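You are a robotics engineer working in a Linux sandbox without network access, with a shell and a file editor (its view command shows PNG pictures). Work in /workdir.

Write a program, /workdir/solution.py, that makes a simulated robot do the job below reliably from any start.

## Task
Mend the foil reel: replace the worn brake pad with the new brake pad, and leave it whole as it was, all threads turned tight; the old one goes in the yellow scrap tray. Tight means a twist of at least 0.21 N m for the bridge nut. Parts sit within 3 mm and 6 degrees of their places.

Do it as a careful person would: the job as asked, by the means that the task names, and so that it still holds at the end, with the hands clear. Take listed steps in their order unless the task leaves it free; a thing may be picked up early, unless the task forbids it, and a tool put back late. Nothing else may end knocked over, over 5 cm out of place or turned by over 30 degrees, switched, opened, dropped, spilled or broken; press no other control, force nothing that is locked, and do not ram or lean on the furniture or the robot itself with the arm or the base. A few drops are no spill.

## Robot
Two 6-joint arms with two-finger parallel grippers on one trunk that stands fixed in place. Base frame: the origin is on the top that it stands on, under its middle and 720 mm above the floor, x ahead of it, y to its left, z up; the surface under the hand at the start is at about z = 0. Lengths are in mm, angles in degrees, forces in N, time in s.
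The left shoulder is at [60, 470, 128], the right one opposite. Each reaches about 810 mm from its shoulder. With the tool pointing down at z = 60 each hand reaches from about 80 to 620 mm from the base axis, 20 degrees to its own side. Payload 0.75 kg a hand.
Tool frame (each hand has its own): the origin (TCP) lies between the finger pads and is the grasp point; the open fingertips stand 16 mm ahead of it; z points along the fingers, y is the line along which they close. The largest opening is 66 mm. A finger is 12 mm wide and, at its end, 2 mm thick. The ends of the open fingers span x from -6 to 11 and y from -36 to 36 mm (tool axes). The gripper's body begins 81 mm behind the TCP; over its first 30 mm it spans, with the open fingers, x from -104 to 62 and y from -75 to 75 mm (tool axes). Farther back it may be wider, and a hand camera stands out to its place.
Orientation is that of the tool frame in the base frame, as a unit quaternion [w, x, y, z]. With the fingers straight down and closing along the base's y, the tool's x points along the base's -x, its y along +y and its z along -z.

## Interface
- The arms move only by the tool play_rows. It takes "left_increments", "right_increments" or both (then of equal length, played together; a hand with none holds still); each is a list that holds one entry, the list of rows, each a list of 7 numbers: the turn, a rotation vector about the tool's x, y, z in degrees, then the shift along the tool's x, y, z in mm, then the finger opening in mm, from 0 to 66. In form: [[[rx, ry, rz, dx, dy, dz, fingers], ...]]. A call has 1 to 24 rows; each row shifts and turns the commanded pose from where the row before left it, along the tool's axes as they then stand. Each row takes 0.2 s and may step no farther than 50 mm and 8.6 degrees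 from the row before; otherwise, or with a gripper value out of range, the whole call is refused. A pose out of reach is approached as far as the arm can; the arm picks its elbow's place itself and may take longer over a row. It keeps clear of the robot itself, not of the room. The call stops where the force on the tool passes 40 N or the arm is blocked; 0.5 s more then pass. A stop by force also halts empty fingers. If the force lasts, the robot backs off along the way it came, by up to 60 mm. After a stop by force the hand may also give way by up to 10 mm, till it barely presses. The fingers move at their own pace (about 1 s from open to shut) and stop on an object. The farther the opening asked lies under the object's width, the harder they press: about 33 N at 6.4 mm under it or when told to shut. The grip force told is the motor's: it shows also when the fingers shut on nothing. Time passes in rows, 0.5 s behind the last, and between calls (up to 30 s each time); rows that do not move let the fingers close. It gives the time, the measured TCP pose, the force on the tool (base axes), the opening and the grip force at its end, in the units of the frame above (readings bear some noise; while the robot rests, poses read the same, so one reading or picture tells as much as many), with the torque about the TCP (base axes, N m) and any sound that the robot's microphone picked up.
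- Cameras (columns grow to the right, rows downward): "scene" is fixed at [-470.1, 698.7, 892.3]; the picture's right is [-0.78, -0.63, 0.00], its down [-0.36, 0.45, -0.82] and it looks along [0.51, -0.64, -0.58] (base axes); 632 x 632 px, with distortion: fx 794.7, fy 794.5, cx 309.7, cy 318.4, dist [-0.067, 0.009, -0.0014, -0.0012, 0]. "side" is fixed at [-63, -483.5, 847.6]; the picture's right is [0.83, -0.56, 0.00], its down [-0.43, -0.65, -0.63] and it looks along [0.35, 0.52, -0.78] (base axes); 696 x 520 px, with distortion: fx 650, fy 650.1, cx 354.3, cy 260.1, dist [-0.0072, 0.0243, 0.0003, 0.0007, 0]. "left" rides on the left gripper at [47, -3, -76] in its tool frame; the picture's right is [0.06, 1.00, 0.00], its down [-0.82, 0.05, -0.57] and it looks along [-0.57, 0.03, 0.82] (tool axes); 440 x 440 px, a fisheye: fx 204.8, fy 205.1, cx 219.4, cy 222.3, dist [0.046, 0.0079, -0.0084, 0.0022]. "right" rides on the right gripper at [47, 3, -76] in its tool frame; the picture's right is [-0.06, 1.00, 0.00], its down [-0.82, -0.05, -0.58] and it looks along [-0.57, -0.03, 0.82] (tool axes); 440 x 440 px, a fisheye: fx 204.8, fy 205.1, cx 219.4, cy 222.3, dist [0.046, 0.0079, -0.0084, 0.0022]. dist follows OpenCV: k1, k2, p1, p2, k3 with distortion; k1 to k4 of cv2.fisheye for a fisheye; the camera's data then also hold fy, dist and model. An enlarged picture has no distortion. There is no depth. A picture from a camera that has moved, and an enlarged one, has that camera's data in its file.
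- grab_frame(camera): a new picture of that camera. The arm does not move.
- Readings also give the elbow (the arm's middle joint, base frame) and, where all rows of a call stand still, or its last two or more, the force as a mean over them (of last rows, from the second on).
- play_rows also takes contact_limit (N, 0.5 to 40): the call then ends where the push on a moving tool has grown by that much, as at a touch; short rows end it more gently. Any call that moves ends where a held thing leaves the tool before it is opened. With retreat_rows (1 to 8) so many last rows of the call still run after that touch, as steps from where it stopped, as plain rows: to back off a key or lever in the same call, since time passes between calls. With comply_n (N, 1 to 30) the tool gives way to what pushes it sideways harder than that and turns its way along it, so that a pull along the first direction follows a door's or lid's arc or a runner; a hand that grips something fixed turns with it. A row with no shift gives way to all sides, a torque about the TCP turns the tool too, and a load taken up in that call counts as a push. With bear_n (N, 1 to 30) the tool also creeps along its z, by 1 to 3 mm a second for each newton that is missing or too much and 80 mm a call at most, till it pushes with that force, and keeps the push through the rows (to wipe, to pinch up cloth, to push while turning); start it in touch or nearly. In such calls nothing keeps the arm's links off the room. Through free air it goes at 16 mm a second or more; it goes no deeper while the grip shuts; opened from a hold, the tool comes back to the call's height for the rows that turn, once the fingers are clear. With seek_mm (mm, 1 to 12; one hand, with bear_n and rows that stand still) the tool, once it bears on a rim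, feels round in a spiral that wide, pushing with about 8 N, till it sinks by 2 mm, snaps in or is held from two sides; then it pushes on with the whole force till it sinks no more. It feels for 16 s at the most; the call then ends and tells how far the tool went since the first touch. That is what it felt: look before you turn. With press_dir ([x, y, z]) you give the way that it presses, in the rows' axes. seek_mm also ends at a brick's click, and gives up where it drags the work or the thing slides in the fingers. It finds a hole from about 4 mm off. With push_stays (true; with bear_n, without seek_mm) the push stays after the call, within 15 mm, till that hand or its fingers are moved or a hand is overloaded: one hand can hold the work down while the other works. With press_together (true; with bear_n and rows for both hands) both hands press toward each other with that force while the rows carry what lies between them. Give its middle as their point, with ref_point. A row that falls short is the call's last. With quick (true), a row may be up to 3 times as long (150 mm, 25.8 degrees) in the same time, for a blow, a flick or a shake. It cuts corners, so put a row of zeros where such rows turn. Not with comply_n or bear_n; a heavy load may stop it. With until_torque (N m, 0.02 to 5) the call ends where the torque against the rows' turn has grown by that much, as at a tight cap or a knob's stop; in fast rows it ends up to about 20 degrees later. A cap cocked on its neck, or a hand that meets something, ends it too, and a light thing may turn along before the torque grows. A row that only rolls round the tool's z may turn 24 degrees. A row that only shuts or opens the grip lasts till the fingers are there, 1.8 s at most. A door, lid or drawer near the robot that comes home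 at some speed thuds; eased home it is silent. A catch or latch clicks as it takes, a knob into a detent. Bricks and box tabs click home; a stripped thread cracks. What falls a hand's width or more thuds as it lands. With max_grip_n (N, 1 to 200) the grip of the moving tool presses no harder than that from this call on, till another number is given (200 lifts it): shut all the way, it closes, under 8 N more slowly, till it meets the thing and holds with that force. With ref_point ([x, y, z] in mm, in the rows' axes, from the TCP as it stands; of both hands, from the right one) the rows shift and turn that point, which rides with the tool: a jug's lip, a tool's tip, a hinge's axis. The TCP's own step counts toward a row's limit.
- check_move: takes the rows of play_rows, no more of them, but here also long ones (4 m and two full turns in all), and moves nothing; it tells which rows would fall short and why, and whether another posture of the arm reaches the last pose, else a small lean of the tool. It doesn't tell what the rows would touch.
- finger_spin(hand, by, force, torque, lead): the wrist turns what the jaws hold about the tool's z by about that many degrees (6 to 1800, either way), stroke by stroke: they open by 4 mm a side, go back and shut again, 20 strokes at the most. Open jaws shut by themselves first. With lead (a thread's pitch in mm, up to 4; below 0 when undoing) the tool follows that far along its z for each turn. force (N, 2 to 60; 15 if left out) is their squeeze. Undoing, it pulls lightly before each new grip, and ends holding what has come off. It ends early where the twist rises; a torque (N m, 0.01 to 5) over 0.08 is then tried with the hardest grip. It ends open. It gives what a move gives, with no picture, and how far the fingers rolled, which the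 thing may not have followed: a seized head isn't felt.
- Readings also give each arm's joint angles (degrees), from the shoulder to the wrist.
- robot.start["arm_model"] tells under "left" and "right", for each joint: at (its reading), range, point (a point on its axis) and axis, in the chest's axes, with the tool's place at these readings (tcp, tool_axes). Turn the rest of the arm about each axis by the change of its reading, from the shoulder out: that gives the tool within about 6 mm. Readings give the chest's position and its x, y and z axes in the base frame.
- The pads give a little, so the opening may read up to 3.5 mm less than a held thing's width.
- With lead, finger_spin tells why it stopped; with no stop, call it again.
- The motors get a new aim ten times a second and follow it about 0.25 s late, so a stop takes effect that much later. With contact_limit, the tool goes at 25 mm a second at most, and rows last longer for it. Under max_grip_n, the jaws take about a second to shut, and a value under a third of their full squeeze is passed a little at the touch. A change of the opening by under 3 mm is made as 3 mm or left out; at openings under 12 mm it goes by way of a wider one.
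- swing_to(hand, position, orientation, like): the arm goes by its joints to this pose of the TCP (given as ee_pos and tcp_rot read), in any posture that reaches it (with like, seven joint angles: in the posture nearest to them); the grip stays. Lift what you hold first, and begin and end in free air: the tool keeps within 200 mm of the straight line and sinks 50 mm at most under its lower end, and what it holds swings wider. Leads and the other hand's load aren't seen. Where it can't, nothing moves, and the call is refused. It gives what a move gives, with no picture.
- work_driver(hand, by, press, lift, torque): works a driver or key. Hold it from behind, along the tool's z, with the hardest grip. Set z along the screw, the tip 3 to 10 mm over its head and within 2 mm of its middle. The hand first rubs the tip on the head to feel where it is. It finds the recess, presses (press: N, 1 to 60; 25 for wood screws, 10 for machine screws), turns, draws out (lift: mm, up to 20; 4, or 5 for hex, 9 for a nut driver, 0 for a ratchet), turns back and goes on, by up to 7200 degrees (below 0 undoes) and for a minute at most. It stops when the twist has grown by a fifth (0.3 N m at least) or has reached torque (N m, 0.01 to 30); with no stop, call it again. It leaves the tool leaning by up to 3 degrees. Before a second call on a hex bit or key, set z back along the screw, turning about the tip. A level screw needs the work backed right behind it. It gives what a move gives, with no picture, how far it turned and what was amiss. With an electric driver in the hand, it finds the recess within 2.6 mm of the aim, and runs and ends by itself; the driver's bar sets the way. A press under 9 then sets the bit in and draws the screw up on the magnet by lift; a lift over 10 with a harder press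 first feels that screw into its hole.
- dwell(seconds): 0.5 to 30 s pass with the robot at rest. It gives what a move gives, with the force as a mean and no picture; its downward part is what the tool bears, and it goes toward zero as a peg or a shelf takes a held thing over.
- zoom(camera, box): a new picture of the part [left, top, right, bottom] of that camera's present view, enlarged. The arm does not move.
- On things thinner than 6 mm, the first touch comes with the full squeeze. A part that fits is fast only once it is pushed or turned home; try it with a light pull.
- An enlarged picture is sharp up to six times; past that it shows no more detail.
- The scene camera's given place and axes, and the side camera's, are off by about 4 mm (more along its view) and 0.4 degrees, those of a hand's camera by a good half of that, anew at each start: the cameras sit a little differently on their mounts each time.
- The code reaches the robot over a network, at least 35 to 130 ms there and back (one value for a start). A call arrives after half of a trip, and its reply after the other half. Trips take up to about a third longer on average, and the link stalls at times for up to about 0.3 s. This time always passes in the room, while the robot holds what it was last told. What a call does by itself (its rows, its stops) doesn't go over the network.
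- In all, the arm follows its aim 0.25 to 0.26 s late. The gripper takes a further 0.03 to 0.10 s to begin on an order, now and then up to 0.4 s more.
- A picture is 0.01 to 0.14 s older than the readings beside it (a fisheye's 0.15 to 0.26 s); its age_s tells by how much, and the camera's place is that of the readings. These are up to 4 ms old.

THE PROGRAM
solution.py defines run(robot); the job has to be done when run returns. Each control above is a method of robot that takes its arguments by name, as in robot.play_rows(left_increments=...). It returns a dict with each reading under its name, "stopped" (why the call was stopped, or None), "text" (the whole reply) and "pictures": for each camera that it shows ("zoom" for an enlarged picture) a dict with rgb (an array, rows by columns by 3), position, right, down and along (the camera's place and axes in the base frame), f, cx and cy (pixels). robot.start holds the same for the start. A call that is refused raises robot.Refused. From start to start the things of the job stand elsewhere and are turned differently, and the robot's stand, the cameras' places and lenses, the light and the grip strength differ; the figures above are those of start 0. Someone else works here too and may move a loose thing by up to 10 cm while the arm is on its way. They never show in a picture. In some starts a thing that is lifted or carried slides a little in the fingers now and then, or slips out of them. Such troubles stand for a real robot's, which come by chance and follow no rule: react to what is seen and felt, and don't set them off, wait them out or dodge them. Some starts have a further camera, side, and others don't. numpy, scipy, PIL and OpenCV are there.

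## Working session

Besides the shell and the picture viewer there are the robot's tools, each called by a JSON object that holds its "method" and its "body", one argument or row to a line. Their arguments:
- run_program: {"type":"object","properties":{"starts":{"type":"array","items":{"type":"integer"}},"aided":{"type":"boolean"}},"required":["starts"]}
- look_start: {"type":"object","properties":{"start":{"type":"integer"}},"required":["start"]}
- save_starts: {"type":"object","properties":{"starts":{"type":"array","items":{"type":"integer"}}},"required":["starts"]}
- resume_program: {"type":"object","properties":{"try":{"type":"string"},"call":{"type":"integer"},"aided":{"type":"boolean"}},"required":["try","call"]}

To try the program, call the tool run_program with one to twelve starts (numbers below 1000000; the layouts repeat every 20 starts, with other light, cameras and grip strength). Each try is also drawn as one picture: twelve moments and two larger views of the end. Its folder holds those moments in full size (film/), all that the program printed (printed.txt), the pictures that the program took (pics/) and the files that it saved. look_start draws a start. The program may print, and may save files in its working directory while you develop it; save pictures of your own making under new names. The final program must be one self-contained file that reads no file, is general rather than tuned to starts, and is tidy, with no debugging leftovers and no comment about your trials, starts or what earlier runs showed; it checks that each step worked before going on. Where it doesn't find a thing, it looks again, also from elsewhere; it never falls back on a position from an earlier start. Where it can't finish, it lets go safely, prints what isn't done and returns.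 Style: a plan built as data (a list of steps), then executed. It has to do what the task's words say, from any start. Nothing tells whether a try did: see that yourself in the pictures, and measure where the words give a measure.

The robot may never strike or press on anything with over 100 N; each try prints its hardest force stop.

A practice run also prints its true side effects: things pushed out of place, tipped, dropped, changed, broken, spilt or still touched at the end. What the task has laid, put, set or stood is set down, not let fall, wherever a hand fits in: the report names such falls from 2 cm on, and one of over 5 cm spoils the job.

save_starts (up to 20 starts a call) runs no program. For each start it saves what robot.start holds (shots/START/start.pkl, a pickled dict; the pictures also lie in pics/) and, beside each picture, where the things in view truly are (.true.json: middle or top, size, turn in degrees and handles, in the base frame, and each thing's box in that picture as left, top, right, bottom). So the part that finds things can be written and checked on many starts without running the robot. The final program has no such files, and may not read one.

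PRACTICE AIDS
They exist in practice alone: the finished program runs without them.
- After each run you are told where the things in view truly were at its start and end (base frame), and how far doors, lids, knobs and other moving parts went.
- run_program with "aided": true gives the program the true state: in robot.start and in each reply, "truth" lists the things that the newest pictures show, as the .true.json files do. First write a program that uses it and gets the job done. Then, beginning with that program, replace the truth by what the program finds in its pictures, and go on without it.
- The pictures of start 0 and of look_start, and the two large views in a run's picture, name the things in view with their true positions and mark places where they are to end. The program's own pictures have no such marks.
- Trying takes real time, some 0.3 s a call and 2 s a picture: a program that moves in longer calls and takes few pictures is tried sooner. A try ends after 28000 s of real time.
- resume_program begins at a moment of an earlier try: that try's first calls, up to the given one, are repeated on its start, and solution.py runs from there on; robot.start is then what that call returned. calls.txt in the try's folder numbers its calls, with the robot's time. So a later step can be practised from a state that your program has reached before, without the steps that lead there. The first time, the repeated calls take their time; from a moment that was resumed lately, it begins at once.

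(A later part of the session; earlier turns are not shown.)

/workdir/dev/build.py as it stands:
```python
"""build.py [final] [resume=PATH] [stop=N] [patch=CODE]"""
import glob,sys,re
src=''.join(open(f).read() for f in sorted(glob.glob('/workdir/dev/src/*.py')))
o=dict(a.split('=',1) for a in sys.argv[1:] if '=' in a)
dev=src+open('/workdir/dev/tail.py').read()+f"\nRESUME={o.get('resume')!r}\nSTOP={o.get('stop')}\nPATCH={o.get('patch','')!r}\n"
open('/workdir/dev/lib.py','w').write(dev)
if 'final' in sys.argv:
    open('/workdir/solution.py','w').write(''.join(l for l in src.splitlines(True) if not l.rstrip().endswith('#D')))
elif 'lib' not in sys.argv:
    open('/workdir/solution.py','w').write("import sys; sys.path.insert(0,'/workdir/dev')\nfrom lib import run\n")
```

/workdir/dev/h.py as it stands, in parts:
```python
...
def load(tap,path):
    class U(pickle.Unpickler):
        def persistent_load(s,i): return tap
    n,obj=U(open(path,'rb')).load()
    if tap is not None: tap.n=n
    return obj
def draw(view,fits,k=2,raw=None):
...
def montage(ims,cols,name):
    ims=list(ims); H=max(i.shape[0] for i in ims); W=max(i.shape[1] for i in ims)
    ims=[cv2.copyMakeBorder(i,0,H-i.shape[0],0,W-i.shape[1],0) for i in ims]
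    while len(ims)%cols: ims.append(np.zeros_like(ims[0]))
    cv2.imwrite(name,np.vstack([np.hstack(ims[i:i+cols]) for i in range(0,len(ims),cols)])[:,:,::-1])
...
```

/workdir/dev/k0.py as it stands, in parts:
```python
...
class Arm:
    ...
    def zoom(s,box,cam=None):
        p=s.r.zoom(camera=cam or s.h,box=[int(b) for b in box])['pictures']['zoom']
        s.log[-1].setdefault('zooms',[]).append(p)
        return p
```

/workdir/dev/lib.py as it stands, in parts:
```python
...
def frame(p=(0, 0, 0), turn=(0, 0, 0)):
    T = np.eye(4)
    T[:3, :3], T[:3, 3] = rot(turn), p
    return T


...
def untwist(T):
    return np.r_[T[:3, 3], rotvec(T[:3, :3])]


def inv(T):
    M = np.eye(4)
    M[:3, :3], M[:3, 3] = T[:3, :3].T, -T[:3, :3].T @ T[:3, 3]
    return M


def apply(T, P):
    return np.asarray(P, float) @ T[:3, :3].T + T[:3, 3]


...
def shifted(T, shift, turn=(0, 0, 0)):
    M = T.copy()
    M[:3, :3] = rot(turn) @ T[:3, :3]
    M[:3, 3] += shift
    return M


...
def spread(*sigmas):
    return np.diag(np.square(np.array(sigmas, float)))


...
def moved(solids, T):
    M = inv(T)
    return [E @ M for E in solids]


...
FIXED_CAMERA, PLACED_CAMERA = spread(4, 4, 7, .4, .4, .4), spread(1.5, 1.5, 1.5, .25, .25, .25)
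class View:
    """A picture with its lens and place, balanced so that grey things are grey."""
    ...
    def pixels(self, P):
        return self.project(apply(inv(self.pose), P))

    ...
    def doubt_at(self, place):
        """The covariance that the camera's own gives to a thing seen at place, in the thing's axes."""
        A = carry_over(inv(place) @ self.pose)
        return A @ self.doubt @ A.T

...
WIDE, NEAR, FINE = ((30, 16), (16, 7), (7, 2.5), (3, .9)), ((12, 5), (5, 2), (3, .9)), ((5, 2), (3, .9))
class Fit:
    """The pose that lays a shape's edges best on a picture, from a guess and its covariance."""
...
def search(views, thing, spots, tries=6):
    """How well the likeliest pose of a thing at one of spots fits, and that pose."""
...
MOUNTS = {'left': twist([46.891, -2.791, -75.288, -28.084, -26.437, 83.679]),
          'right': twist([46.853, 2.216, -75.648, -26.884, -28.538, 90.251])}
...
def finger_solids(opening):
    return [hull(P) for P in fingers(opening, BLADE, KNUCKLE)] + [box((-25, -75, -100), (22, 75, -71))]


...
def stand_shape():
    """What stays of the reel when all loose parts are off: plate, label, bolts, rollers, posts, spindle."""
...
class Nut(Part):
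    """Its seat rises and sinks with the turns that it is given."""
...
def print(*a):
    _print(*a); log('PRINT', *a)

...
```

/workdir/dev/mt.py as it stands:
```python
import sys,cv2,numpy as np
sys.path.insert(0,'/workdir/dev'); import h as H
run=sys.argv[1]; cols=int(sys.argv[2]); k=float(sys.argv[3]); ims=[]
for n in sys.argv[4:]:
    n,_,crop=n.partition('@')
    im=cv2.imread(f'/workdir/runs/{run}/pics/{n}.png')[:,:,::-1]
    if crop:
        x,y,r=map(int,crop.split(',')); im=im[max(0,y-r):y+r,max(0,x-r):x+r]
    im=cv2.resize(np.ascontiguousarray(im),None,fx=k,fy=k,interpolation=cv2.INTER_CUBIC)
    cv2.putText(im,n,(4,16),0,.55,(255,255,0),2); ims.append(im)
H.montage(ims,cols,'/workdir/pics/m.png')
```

View /workdir/pics/m1.png

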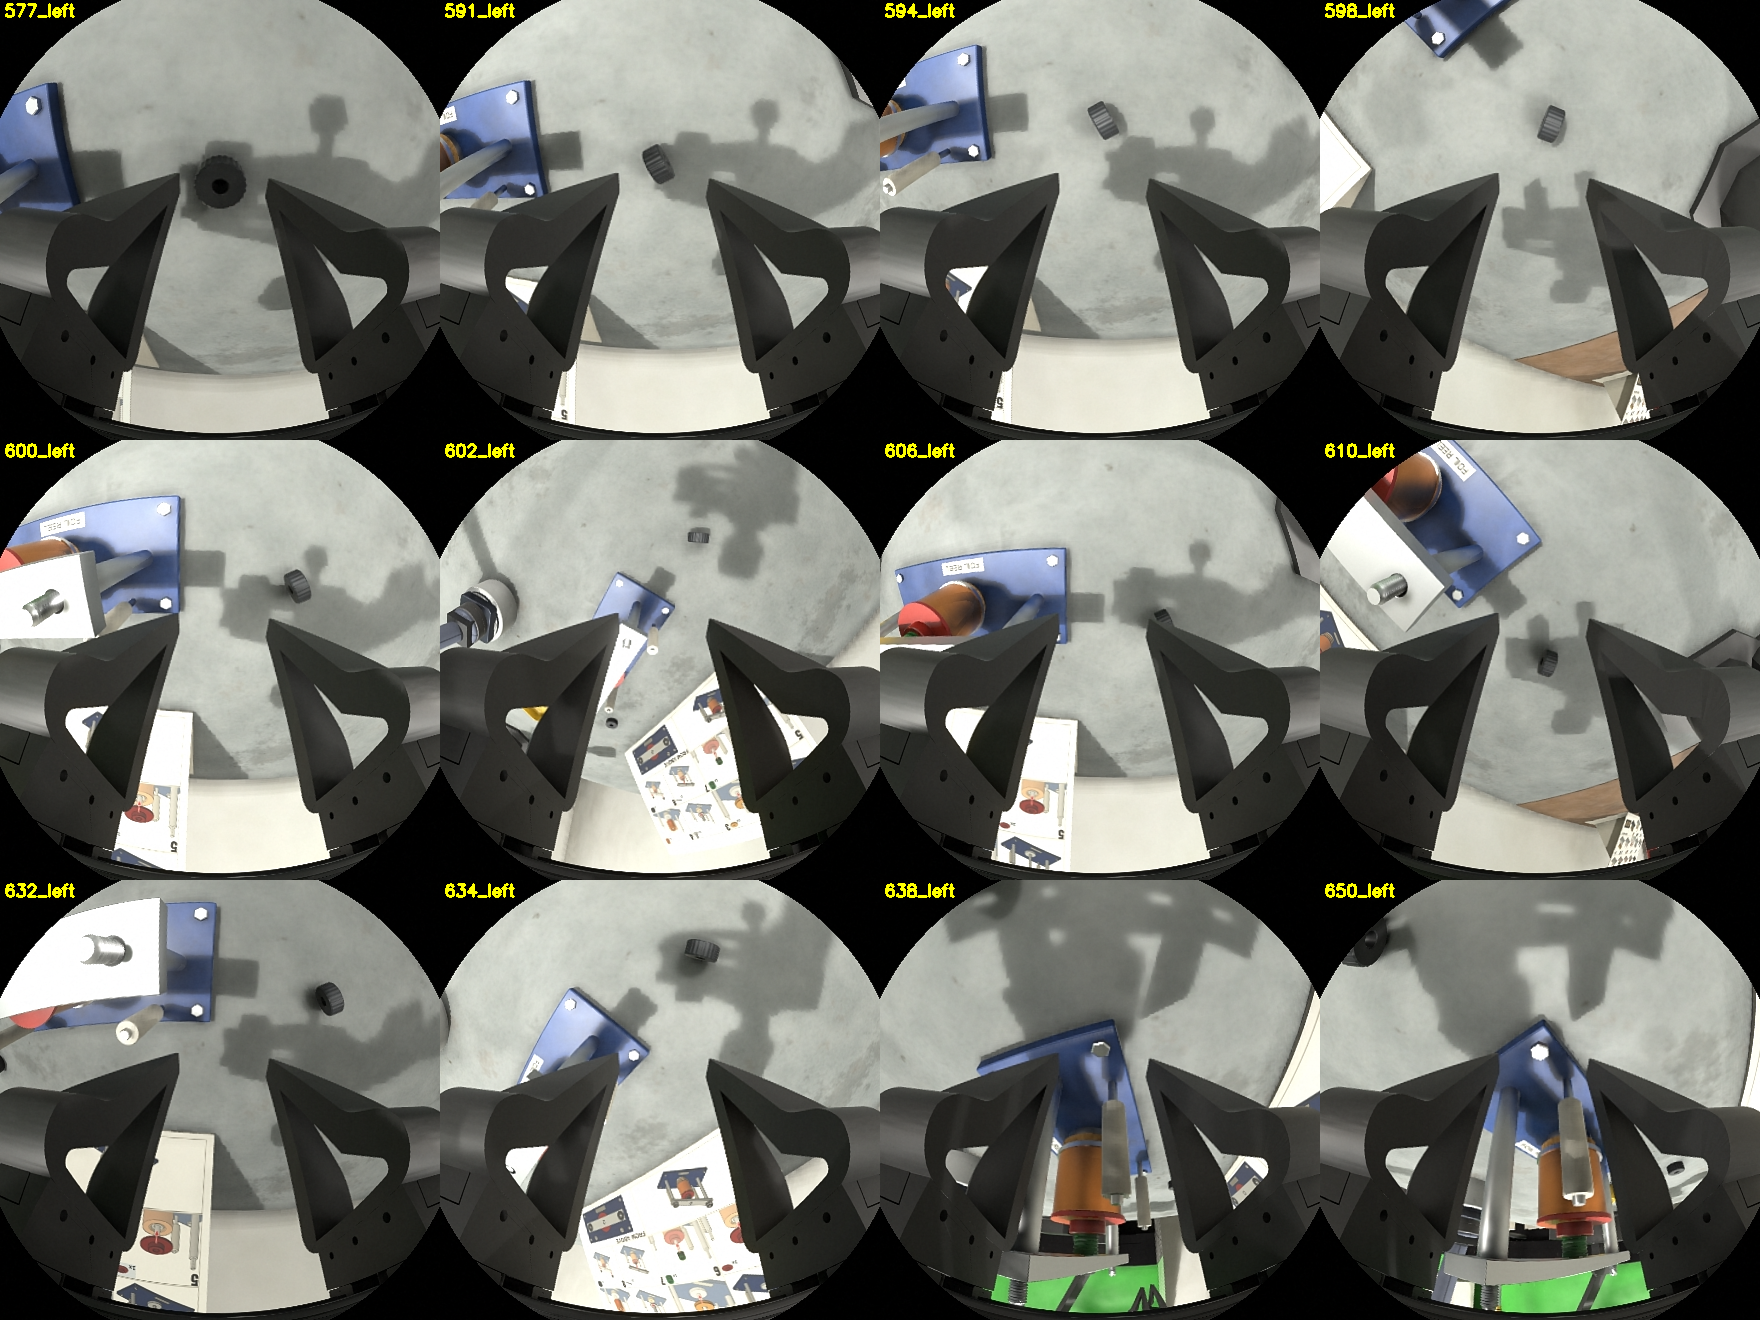

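View /workdir/pics/m2.png

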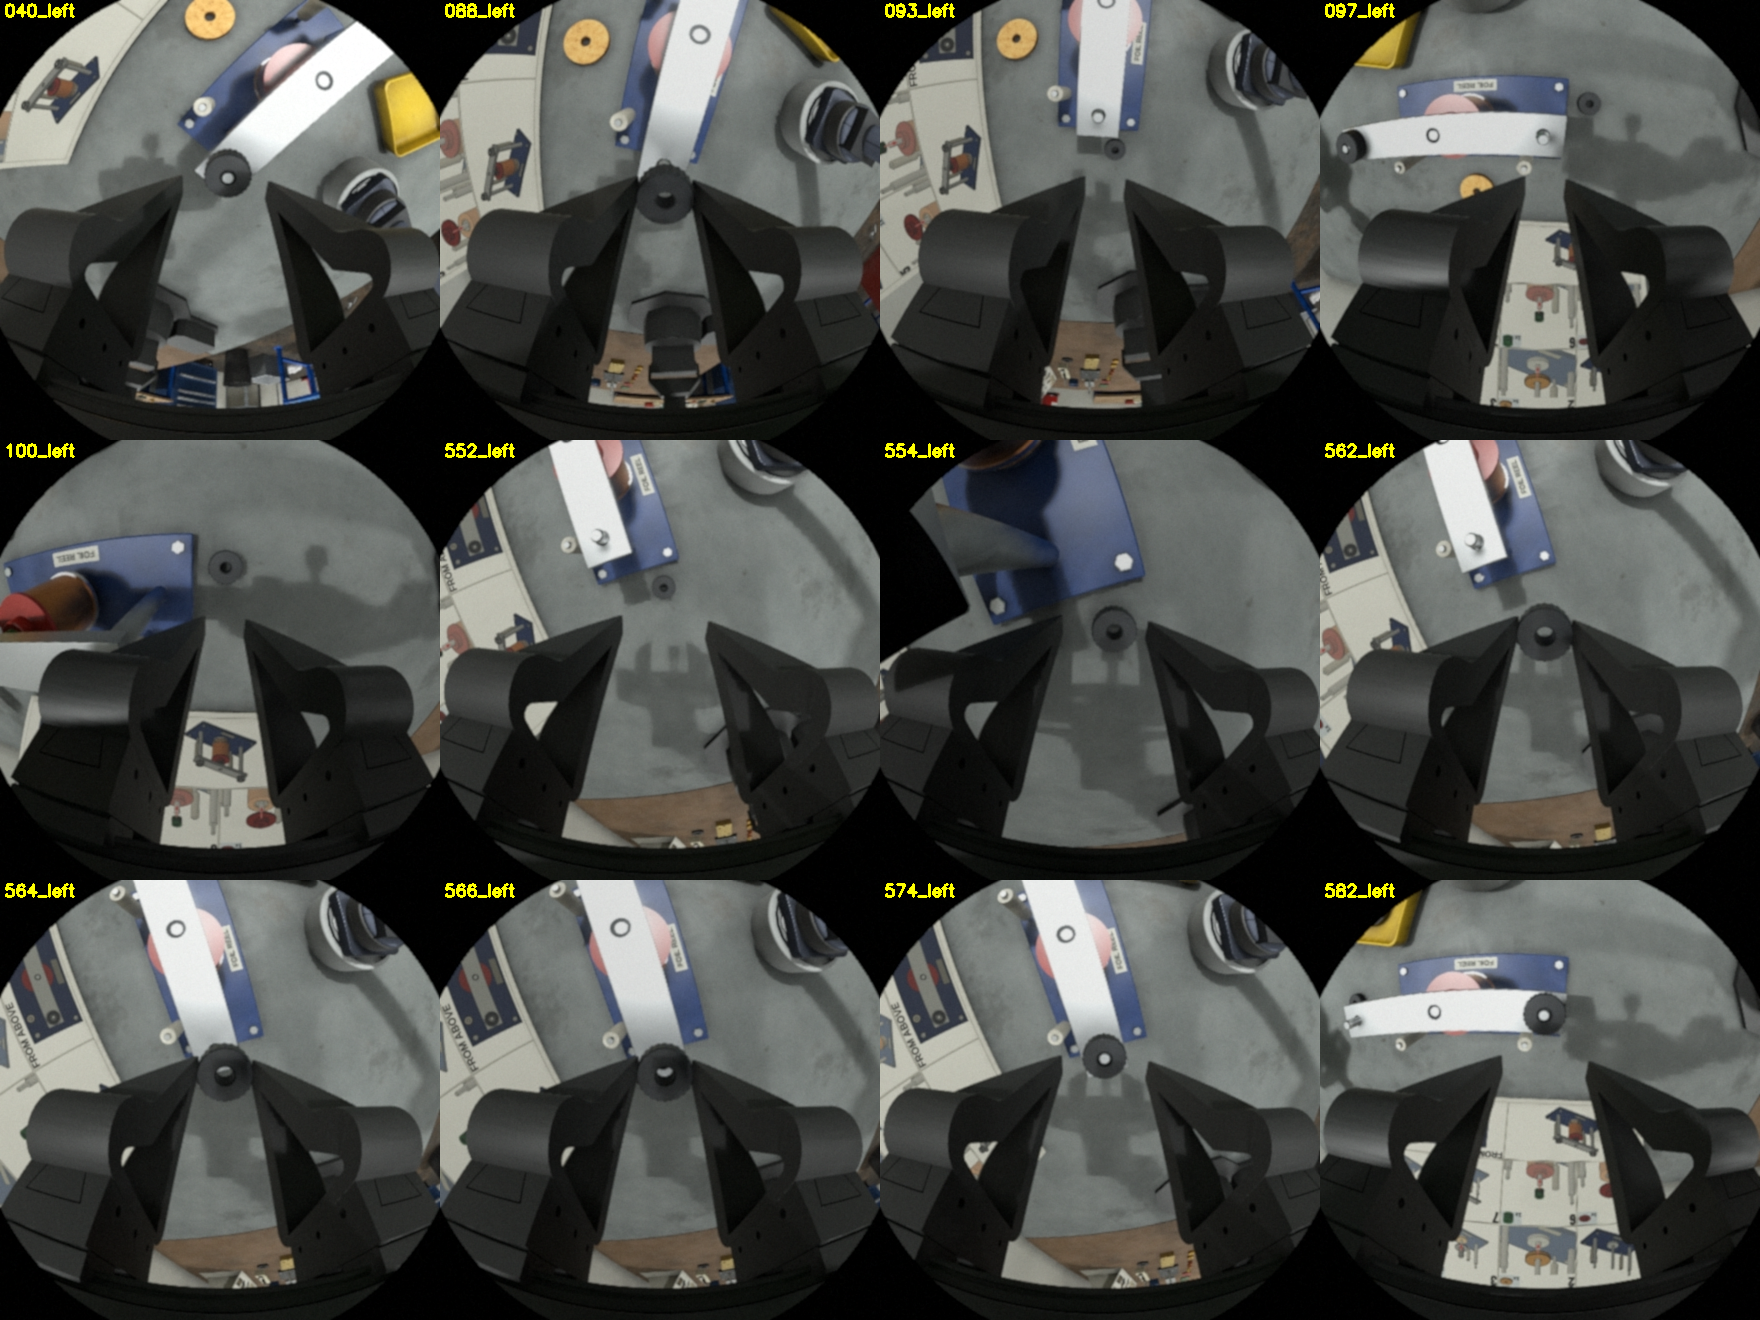

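```bash
cd /workdir; cp solution.py dev/final_042.py; sed -n 85,104p runs/042_start238/calls.txt; cat > solution.py <<'E'
import numpy as np
def run(robot):
    for cam in ('left','scene','side'):
        r=robot.grab_frame(camera=cam)
        print(cam,[t for t in r.get('truth',[]) if 'nut' in t['name']])
    r=robot.zoom(camera='left',box=[190,90,262,162])
    r=robot.zoom(camera='left',box=[150,50,300,200])
E
```

```text
85 183.1 s grab_frame
86 184.0 s play_rows
87 184.8 s play_rows
88 185.7 s play_rows
89 186.5 s play_rows
90 187.6 s play_rows
91 188.4 s play_rows
92 189.5 s play_rows
93 192.9 s play_rows
94 193.9 s play_rows
95 197.2 s play_rows
96 198.0 s play_rows
97 198.7 s play_rows
98 199.5 s play_rows
99 201.4 s play_rows
100 204.8 s play_rows
101 206.1 s play_rows
102 209.5 s play_rows
103 210.3 s play_rows
104 211.5 s play_rows
```

{"method": "resume_program", "body": {
  "try": "042_start238",
  "call": 98,
  "aided": true
}}

```text
start 238: the program ran to its end; ended at 200 s after 5 calls; force stops 0; side effects: none; picture: runs/043_start238/film.png
truly, at the start (base frame, mm): new brake pad middle [282.0, -5.0, 5.0], turned 79.0 degrees; reel hub middle [180.0, 0.0, 54.0], turned -90.0 degrees; narrow foil roll middle [180.0, 0.0, 57.0], turned -90.0 degrees; reel flange middle [180.0, 0.0, 89.0], turned -90.0 degrees; bridge bar middle [180.0, 0.0, 117.0], turned -90.0 degrees; bridge nut middle [180.0, 80.0, 129.0], turned -90.0 degrees; bridge nut middle [180.0, -80.0, 129.0], turned -90.0 degrees; worn brake pad middle [180.0, 0.0, 23.0], turned -90.0 degrees; yellow scrap tray top [44.0, -140.0, 4.0], turned -108.0 degrees; leaflet middle [428.0, 41.0, 133.0], turned -89.0 degrees; yellow scrap tray middle [44.0, -140.0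, 14.0], turned -108.0 degrees
truly, at the end (base frame, mm): new brake pad middle [282.0, -5.0, 5.0], turned 79.0 degrees; reel hub middle [180.0, 0.0, 54.0], turned -90.0 degrees; narrow foil roll middle [180.0, 0.0, 57.0], turned -90.0 degrees; reel flange middle [180.0, 0.0, 89.0], turned -90.0 degrees; bridge bar middle [180.0, 0.0, 117.0], turned -90.0 degrees; bridge nut middle [156.0, 135.0, 7.0], turned -136.0 degrees; bridge nut middle [180.0, -80.0, 130.0], turned -121.0 degrees; worn brake pad middle [180.0, 0.0, 23.0], turned -90.0 degrees; yellow scrap tray top [44.0, -140.0, 4.0], turned -108.0 degrees; yellow scrap tray middle [44.0, -140.0, 14.0], turned -108.0 degrees; leaflet middle [428.0, 41.0, 133.0], turned -89.0 degrees
left [{'name': 'bridge nut', 'centre': [156.0, 135.0, 7.0], 'size': [28.0, 28.0, 13.0], 'yaw': -136.0, 'tilt': 180, 'foot_top_z': [0.0, 13.0]}, {'name': 'bridge nut', 'centre': [180.0, -80.0, 130.0], 'size': [28.0, 28.0, 13.0], 'yaw': -121.0, 'tilt': 0, 'foot_top_z': [123.0, 136.0]}]
scene [{'name': 'bridge nut', 'centre': [156.0, 135.0, 7.0], 'size': [28.0, 28.0, 13.0], 'yaw': -136.0, 'tilt': 180, 'foot_top_z': [0.0, 13.0]}, {'name': 'bridge nut', 'centre': [180.0, -80.0, 130.0], 'size': [28.0, 28.0, 13.0], 'yaw': -121.0, 'tilt': 0, 'foot_top_z': [123.0, 136.0]}]
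side [{'name': 'bridge nut', 'centre': [156.0, 135.0, 7.0], 'size': [28.0, 28.0, 13.0], 'yaw': -136.0, 'tilt': 180, 'foot_top_z': [0.0, 13.0]}, {'name': 'bridge nut', 'centre': [180.0, -80.0, 130.0], 'size': [28.0, 28.0, 13.0], 'yaw': -121.0, 'tilt': 0, 'foot_top_z': [123.0, 136.0]}]
```

```bash
cd /workdir; ls runs/043_start238/pics | tail -12; python dev/mt.py 042_start238 4 4 040_left@228,172,45 088_left@224,194,45 554_left@234,190,45 562_left@224,192,45 564_left@224,192,45 574_left@224,178,45 423_left@220,190,45 154_right@220,190,45
```

```text
123_left.json
123_left.png
124_scene.json
124_scene.png
125_side.json
125_side.png
126_zoom.json
126_zoom.png
127_zoom.json
127_zoom.png
```

View /workdir/pics/m.png

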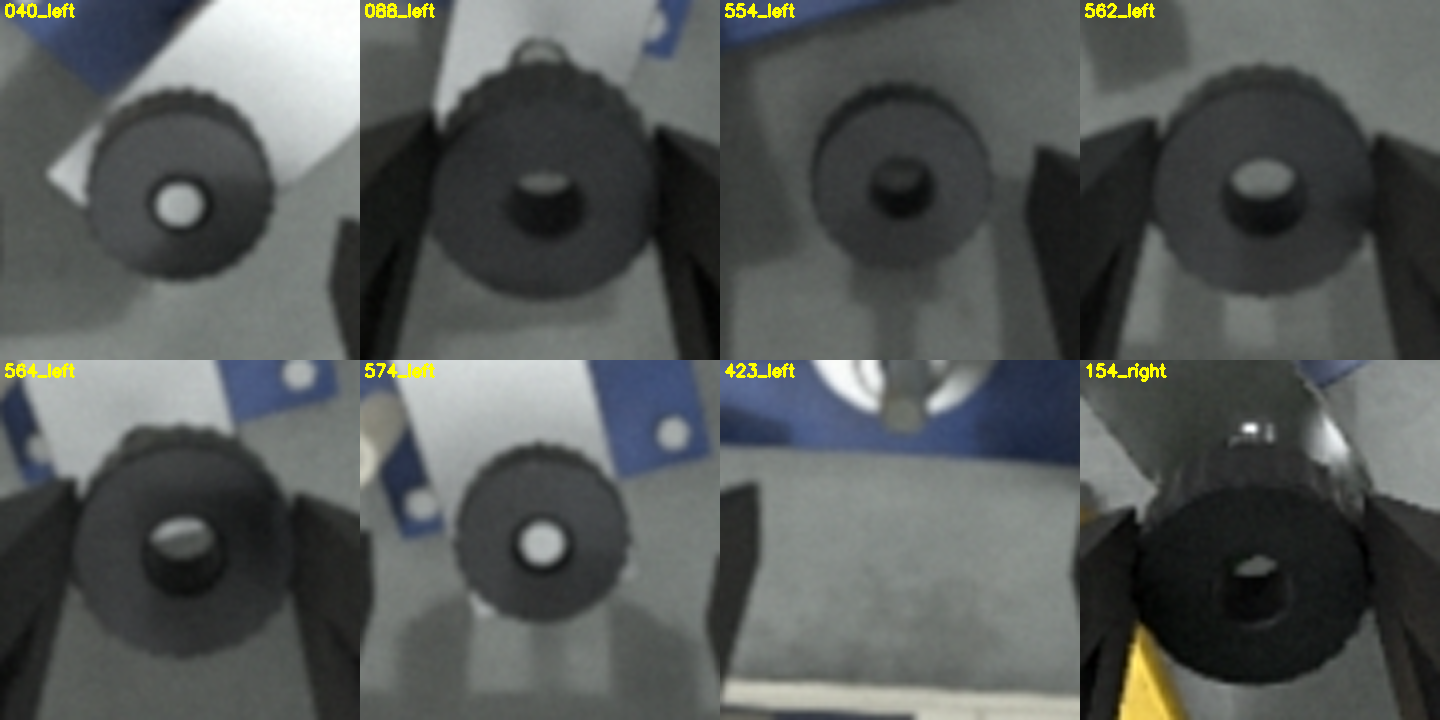

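```bash
cd /workdir; python dev/build.py lib; cat > dev/o1.py <<'E'
import sys,json; sys.path.insert(0,'/workdir/dev')
from lib import *
import h as H
def pic(run,n):
    d=json.load(open(f'/workdir/runs/{run}/pics/{n}.json')); d['rgb']=cv2.imread(f'/workdir/runs/{run}/pics/{n}.png')[:,:,::-1]; return d
if __name__=='__main__':
  reel=frame((230,50,0)); ims=[]
  nut=Nut('n',1)
  for n in '591_left 594_left 596_left 598_left 600_left 606_left 608_left 610_left 622_left 628_left 632_left 634_left'.split():
    v=View(pic('042_start231',n)); v.blinds=v.own_blinds=moved(finger_solids(42),inv(MOUNTS['left']))
    v.doubt=spread(8,8,8,3,3,3)
    f=max((Fit(v,stand_shape(),shifted(reel,(x,y,0)),v.doubt_at(reel),WIDE) for x in (0,-15,15) for y in (0,-15,15)),key=lambda f:f.support)
    v.pose=reel@inv(f.pose)@v.pose; v.doubt=PLACED_CAMERA
    xy=np.stack(np.meshgrid(np.arange(200,290,3),np.arange(190,300,3)),-1).reshape(-1,2); sp=np.c_[xy,0*xy[:,0]]
    q,p=search([v],nut,sp); q2,p2=search([v],nut.on_side,sp)
    print(n,f'{f.support:.2f}',f.count,f'up {q:.2f}',untwist(p)[:3],f'side {q2:.2f}',apply(p2,[0,0,6.5]),p2[:3,2])
    g=Fit(v,nut.on_side.shape,p2,spread(.1,.1,.1,.1,.1,.1),FINE)
    im=H.draw(v,[g],6); u=(v.pixels(apply(p2,[[0,0,6.5]]))[0]*6).astype(int); ims.append(im[max(0,u[1]-180):u[1]+180,max(0,u[0]-180):u[0]+180])
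  H.montage(ims,4,'/workdir/pics/m.png')
E
python dev/o1.py
```

```text
591_left 0.70 204 up 0.42 [248.81 258.42   0.  ] side 0.62 [246.13 259.88  13.5 ] [-0.52  0.85  0.  ]
594_left 0.65 217 up 0.51 [245.67 260.2    0.  ] side 0.37 [244.61 258.78  13.5 ] [0.86 0.51 0.  ]
596_left 0.74 54 up 0.43 [250.22 256.48   0.  ] side 0.55 [250.48 258.83  13.5 ] [-0.52  0.86  0.  ]
598_left 0.57 53 up 0.42 [248.82 259.52   0.  ] side 0.62 [247.23 252.51  13.5 ] [-0.55  0.83  0.  ]
600_left 0.56 347 up 0.49 [247.9 261.6   0. ] side 0.69 [246.59 259.55  13.5 ] [-0.55  0.84  0.  ]
606_left 0.72 305 up 0.53 [246.24 253.7    0.  ] side 0.57 [244.71 259.34  13.5 ] [-0.63  0.78  0.  ]
608_left 0.50 244 up 0.47 [251.64 264.61   0.  ] side 0.50 [247.67 254.55  13.5 ] [0.71 0.7  0.  ]
610_left 0.60 266 up 0.50 [245.09 253.95   0.  ] side 0.65 [245.43 258.12  13.5 ] [-0.56  0.83  0.  ]
622_left 0.54 391 up 0.53 [248.05 261.09   0.  ] side 0.34 [245.66 244.21  13.5 ] [ 0.99 -0.11  0.  ]
628_left 0.59 405 up 0.54 [249.5  267.77   0.  ] side 0.66 [246.17 259.16  13.5 ] [-0.52  0.85  0.  ]
632_left 0.42 374 up 0.54 [246.92 263.98   0.  ] side 0.80 [246.1  259.57  13.5 ] [-0.55  0.83  0.  ]
634_left 0.71 205 up 0.45 [245.9  259.99   0.  ] side 0.38 [247.41 257.84  13.5 ] [0.16 0.99 0.  ]
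```

View /workdir/pics/m.png

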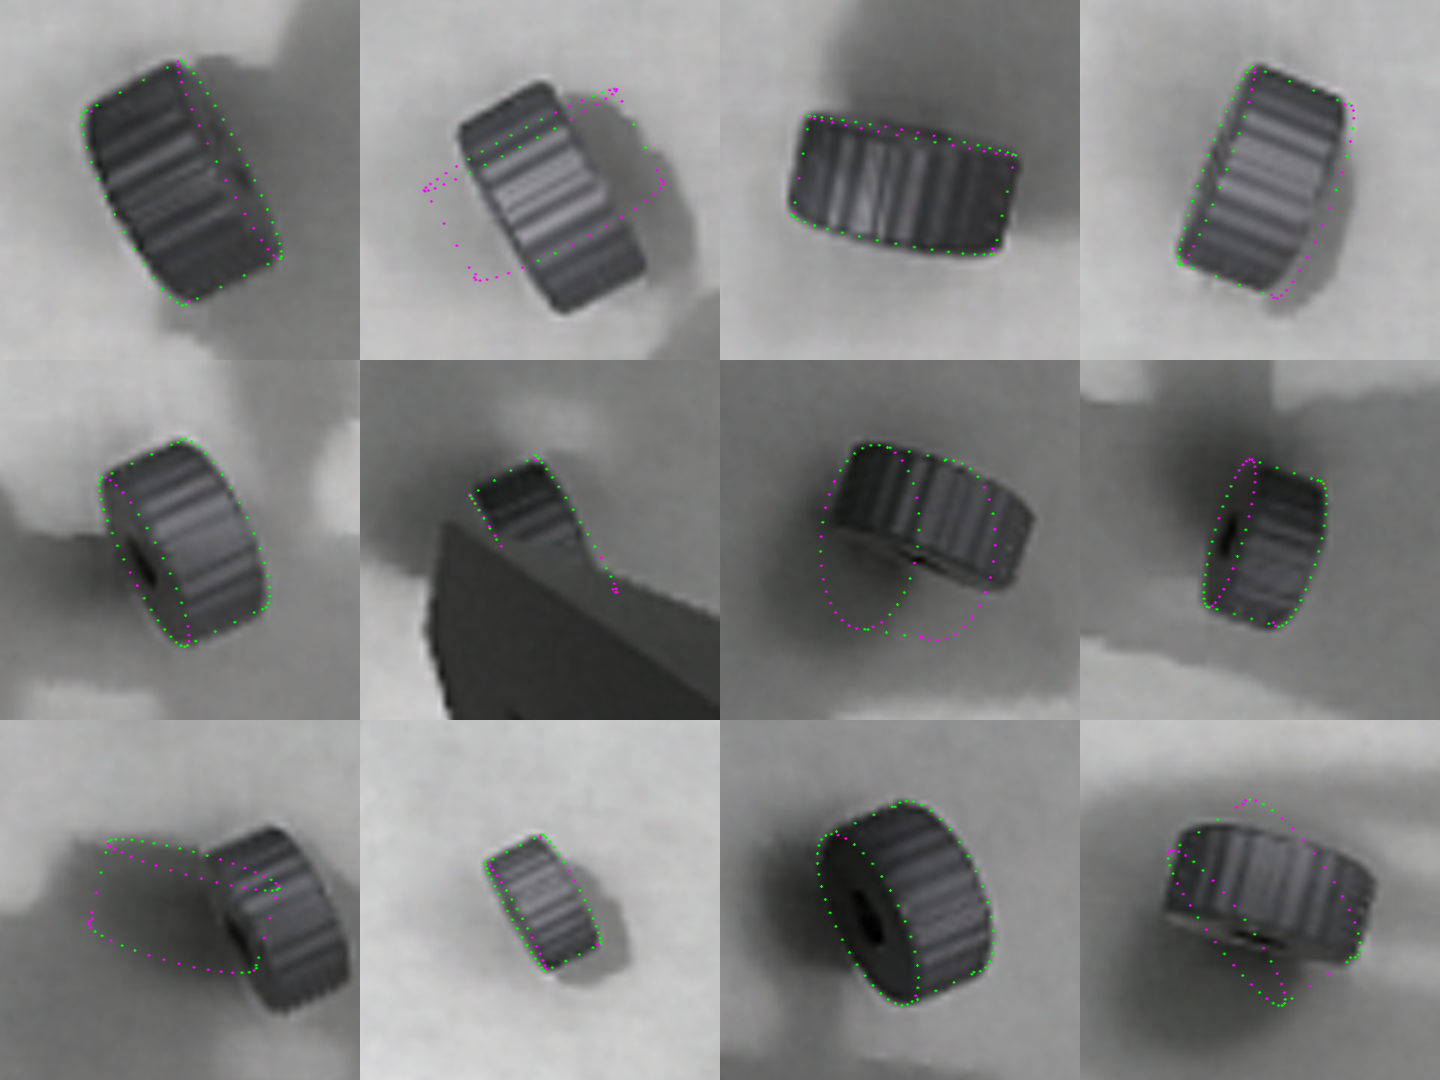

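```bash
cd /workdir; grep -H "left the tool\|left the fingers\|TEST drop" runs/*/printed.txt | cut -c1-190; ls runs | awk -F_ '{print $1}' | uniq -c | awk '$1>2' | tr '\n' ';'
```

```text
runs/012_start6/printed.txt:10 67.4 67.7 [-0.1, 0.01, -0.01] 11.2 [([230.0, -80.0, 128.0], 39.0, 0)]  stopped in row 1 (right hand): the held thing left the tool; the commanded pose is now t
runs/022_start0/printed.txt:bring right nut reel: the right arm was stopped in row 7 (right hand): the held thing left the tool
runs/022_start12/printed.txt:bring hub table: the left arm was stopped in row 9 (left hand): the held thing left the tool
runs/023_start102/printed.txt:bring left nut table: the left arm was stopped in row 6 (left hand): the held thing left the tool
runs/023_start102/printed.txt:bring right nut table: the right arm was stopped in row 6 (right hand): the held thing left the tool
runs/023_start108/printed.txt:bring right nut table: the right arm was stopped in row 6 (right hand): the held thing left the tool
runs/023_start111/printed.txt:bring foil roll table: the left arm was stopped in row 9 (left hand): the held thing left the tool
runs/023_start111/printed.txt:bring hub table: the left arm was stopped in row 7 (left hand): the held thing left the tool
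runs/023_start114/printed.txt:bring new pad reel: the left arm was stopped in row 9 (left hand): the held thing left the tool
runs/023_start115/printed.txt:bring left nut table: the left arm was stopped in row 4 (left hand): the held thing left the tool
runs/023_start115/printed.txt:bring left nut table: the left arm was stopped in row 1 (left hand): the held thing left the tool
runs/023_start115/printed.txt:bring left nut table: the left arm was stopped in row 6 (left hand): the held thing left the tool
runs/023_start115/printed.txt:tighten right nut: the right arm was stopped in row 4 (right hand): the held thing left the tool
runs/023_start115/printed.txt:tighten right nut: the right arm was stopped in row 4 (right hand): the held thing left the tool
runs/023_start115/printed.txt:tighten right nut: the right arm was stopped in row 4 (right hand): the held thing left the tool
runs/023_start115/printed.txt:tighten right nut: the right arm was stopped in row 4 (right hand): the held thing left the tool
runs/023_start115/printed.txt:tighten right nut: the right arm was stopped in row 4 (right hand): the held thing left the tool
runs/023_start115/printed.txt:tighten right nut: the right arm was stopped in row 4 (right hand): the held thing left the tool
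runs/023_start115/printed.txt:bring right nut table: the right nut has left the fingers
runs/023_start119/printed.txt:bring left nut table: the left arm was stopped in row 5 (left hand): the held thing left the tool
runs/023_start119/printed.txt:bring left nut table: the left arm was stopped in row 6 (left hand): the held thing left the tool
runs/023_start119/printed.txt:bring left nut table: the left arm was stopped in row 6 (left hand): the held thing left the tool
runs/024_start123/printed.txt:tighten left nut: the left arm was stopped in row 12 (left hand): the held thing left the tool
runs/024_start129/printed.txt:bring right nut reel: the right arm was stopped in row 5 (right hand): the held thing left the tool
runs/026_start130/printed.txt:TEST drop left nut 30 T[([180.0, 30.0, 136.0], -15.0, 0), ([180.0, -130.0, 129.0], -90.0, 0)]
runs/026_start130/printed.txt:bring left nut table: the left arm was stopped in row 5 (left hand): the held thing left the tool
runs/026_start130/printed.txt:bring left nut table: the left arm was stopped in row 5 (left hand): the held thing left the tool
runs/026_start130/printed.txt:TEST drop right nut 45 T[([176.0, 139.0, 7.0], -165.0, 0), ([129.0, -180.0, 7.0], -47.0, 0)]
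runs/026_start130/printed.txt:TEST drop bridge bar 40 T[([180.0, -50.0, 117.0], -90.0, 0)]
runs/026_start130/printed.txt:TEST drop spring 45 T[([157.0, -18.0, 19.0], -154.0, 90)]
runs/026_start133/printed.txt:TEST drop left nut 30 T[([-155.0, 1068.0, 14.0], 91.0, 90), ([180.0, -30.0, 129.0], -90.0, 0)]
runs/026_start136/printed.txt:TEST drop left nut 30 T[([-429.0, 94.0, -691.0], -6.0, 90), ([180.0, -30.0, 129.0], -90.0, 0)]
runs/026_start137/printed.txt:TEST drop left nut 30 T[([133.0, 182.0, 7.0], -61.0, 180), ([180.0, -130.0, 129.0], -90.0, 0)]
runs/026_start137/printed.txt:TEST drop right nut 45 T[([133.0, 182.0, 7.0], -61.0, 180), ([35.0, -297.0, 11.0], 19.0, 0)]
runs/026_start137/printed.txt:TEST drop bridge bar 40 T[([65.0, -42.0, 5.0], -87.0, 0)]
runs/026_start137/printed.txt:TEST drop spring 45 T[([179.0, -50.0, 104.0], -92.0, 0)]
runs/026_start137/printed.txt:TEST drop flange 55 T[([180.0, -50.0, 89.0], -91.0, 0)]
runs/027_start142/printed.txt:bring bridge bar reel: the left arm was stopped in row 7 (left hand): the held thing left the tool
runs/030_start142/printed.txt:bar_test 45 0 0 45 0 20 45 0 35 45 0 50 45 8 35 45 8 50: the left arm was stopped in row 9 (left hand): the held thing left the tool
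runs/030_start142/printed.txt:bar_test 45 0 0 45 0 20 45 0 35 45 0 50 45 8 35 45 8 50: the left arm was stopped in row 8 (left hand): the held thing left the tool
runs/034_start179/printed.txt:bring bridge bar table: the left arm was stopped in row 5 (left hand): the held thing left the tool
runs/041_start210/printed.txt:bring foil roll table: the left arm was stopped in row 14 (left hand): the held thing left the tool
runs/041_start210/printed.txt:bring hub table: the left arm was stopped in row 8 (left hand): the held thing left the tool
runs/042_start231/printed.txt:bring spring table: the left arm was stopped in row 6 (left hand): the held thing left the tool
runs/042_start231/printed.txt:bring left nut reel: the left arm was stopped in row 7 (left hand): the held thing left the tool
runs/042_start234/printed.txt:bring bridge bar reel: the left arm was stopped in row 7 (left hand): the held thing left the tool
runs/042_start238/printed.txt:bring left nut table: the left arm was stopped in row 5 (left hand): the held thing left the tool
runs/042_start238/printed.txt:bring hub table: the left arm was stopped in row 16 (left hand): the held thing left the tool
      4 005;      4 006;      4 007;      4 022;      8 023;      6 024;      4 026;      8 027;      6 033;     12 041;     12 042;
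```

```bash
cd /workdir; cat dev/tp.py; cat dev/ed.py
```

```text
# offline planner test on the true layouts
from lf import *
import lib,time
class R: Refused=KeyError
def setup(s):
    r=R(); r.start=start(s); d=truth(s); job=Job(r); b=job.bench
    for th,n in ((b.reel,'bridge bar'),(b.leaflet,'leaflet'),(b.tray,'yellow scrap tray'),(b.parts['new pad'],'new brake pad')):
        th.pose,th.where=tpose(d[n]),'table'
    for p in b.parts.values():
        if p.name!='new pad': p.pose,p.where=b.seat(p),'reel'
    for a in job.arms: a.q=a.home.copy()
    return job
def go(job,arm,q):
    n=0
    for o in job.arms:
        if o is not arm and o.away: n+=len(job.bench.way(o,o.home)); o.q=o.home.copy()
    n+=len(job.bench.way(arm,q)); arm.q=q.copy(); return n
def desc(st): return f'{st.arm.side[0]} c{st.cost:4.1f} yaw{yaw_of(st.tool):5.0f} pitch{np.degrees(np.arcsin(st.tool[2,0])):4.0f} roll{np.degrees(np.arcsin(st.tool[2,1])):3.0f} at({st.place[0,3]:.0f},{st.place[1,3]:.0f},{yaw_of(st.place):.0f})'
def sim(s,job=None,out=print):
    job=job or setup(s); b=job.bench; T0=time.process_time()
    for step in PLAN[1:-1]:
        t=time.process_time(); part=b.parts[step[1]]; msg=f'{s:2d} {" ".join(step):26s}'
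        try:
            if step[0]=='tighten' or (isinstance(part,Nut) and part.where=='reel'):
                sw=b.sweep(part); st=sw[-1 if step[0]=='tighten' else 0]; n=go(job,st.arm,st.hover); msg+=f' sweep {10*len(sw)-10} {desc(st)} r{n}'
                if step[0]=='tighten': part.seat[2,3]=NUT_HOME; part.pose=b.seat(part); out(msg+f' {time.process_time()-t:.1f}s'); continue
                part.seat[2,3]=NUT_LOOSE; st=sw[-1]; arm=st.arm; arm.q=st.hover; arm.load,part.where,part.hold=part,'hand',inv(st.tool)@st.place
            goal=step[2]
            while part.where!=goal:
                if part.where!='hand':
                    st=b.taking(part,part.pose,b.places(part,goal,part.pose)) or b.taking(part,part.pose,b.relay(part,goal))
                    arm=st.arm; arm.grip=arm.opening=part.open; n=go(job,arm,st.hover); msg+=f' take {desc(st)} r{n}'
                    arm.load,part.where,part.hold=part,'hand',inv(st.tool)@part.pose
                    if isinstance(part,Bar): lean=min(part.leans_at(part.pose),key=lambda l:np.abs(part.hold_for(l)-part.hold).max()); part.hold=part.hold_for(lean._replace(cant=0)); msg+=f' {tuple(lean)}'
                arm.grip,arm.opening=part.width-9,part.width; where=goal
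                where,st=b.setting(arm,part,goal); msg+=' RELAY'*(where!=goal)
                n=go(job,arm,st.hover); msg+=f' | put {desc(st)} r{n}'+(f' cant{untwist(st.place)[4]:.0f} q0 {st.hover[0]:.1f}' if isinstance(part,Bar) else '')
                arm.load,part.pose,part.where=None,st.place,where; arm.grip=arm.opening=part.open
        except Trouble as e:
            out(msg+' FAIL '+str(e)); return False
        out(msg+f' {time.process_time()-t:.1f}s')
    out(f'{s} total {time.process_time()-T0:.0f}s'); return True
if __name__=='__main__':
    for s in map(int,sys.argv[1:]): sim(s)
def sub(f,a,b,n=1):
    p='/workdir/dev/src/'+f; s=open(p).read()
    assert s.count(a)==n,(f,a,s.count(a)); open(p,'w').write(s.replace(a,b))
def cut(f,a,b,new):
    p='/workdir/dev/src/'+f; s=open(p).read()
    assert s.count(a)==1,(f,a,s.count(a)); i=s.index(a); j=s.index(b,i+1) if b else len(s)
    open(p,'w').write(s[:i]+new+s[j:])
```

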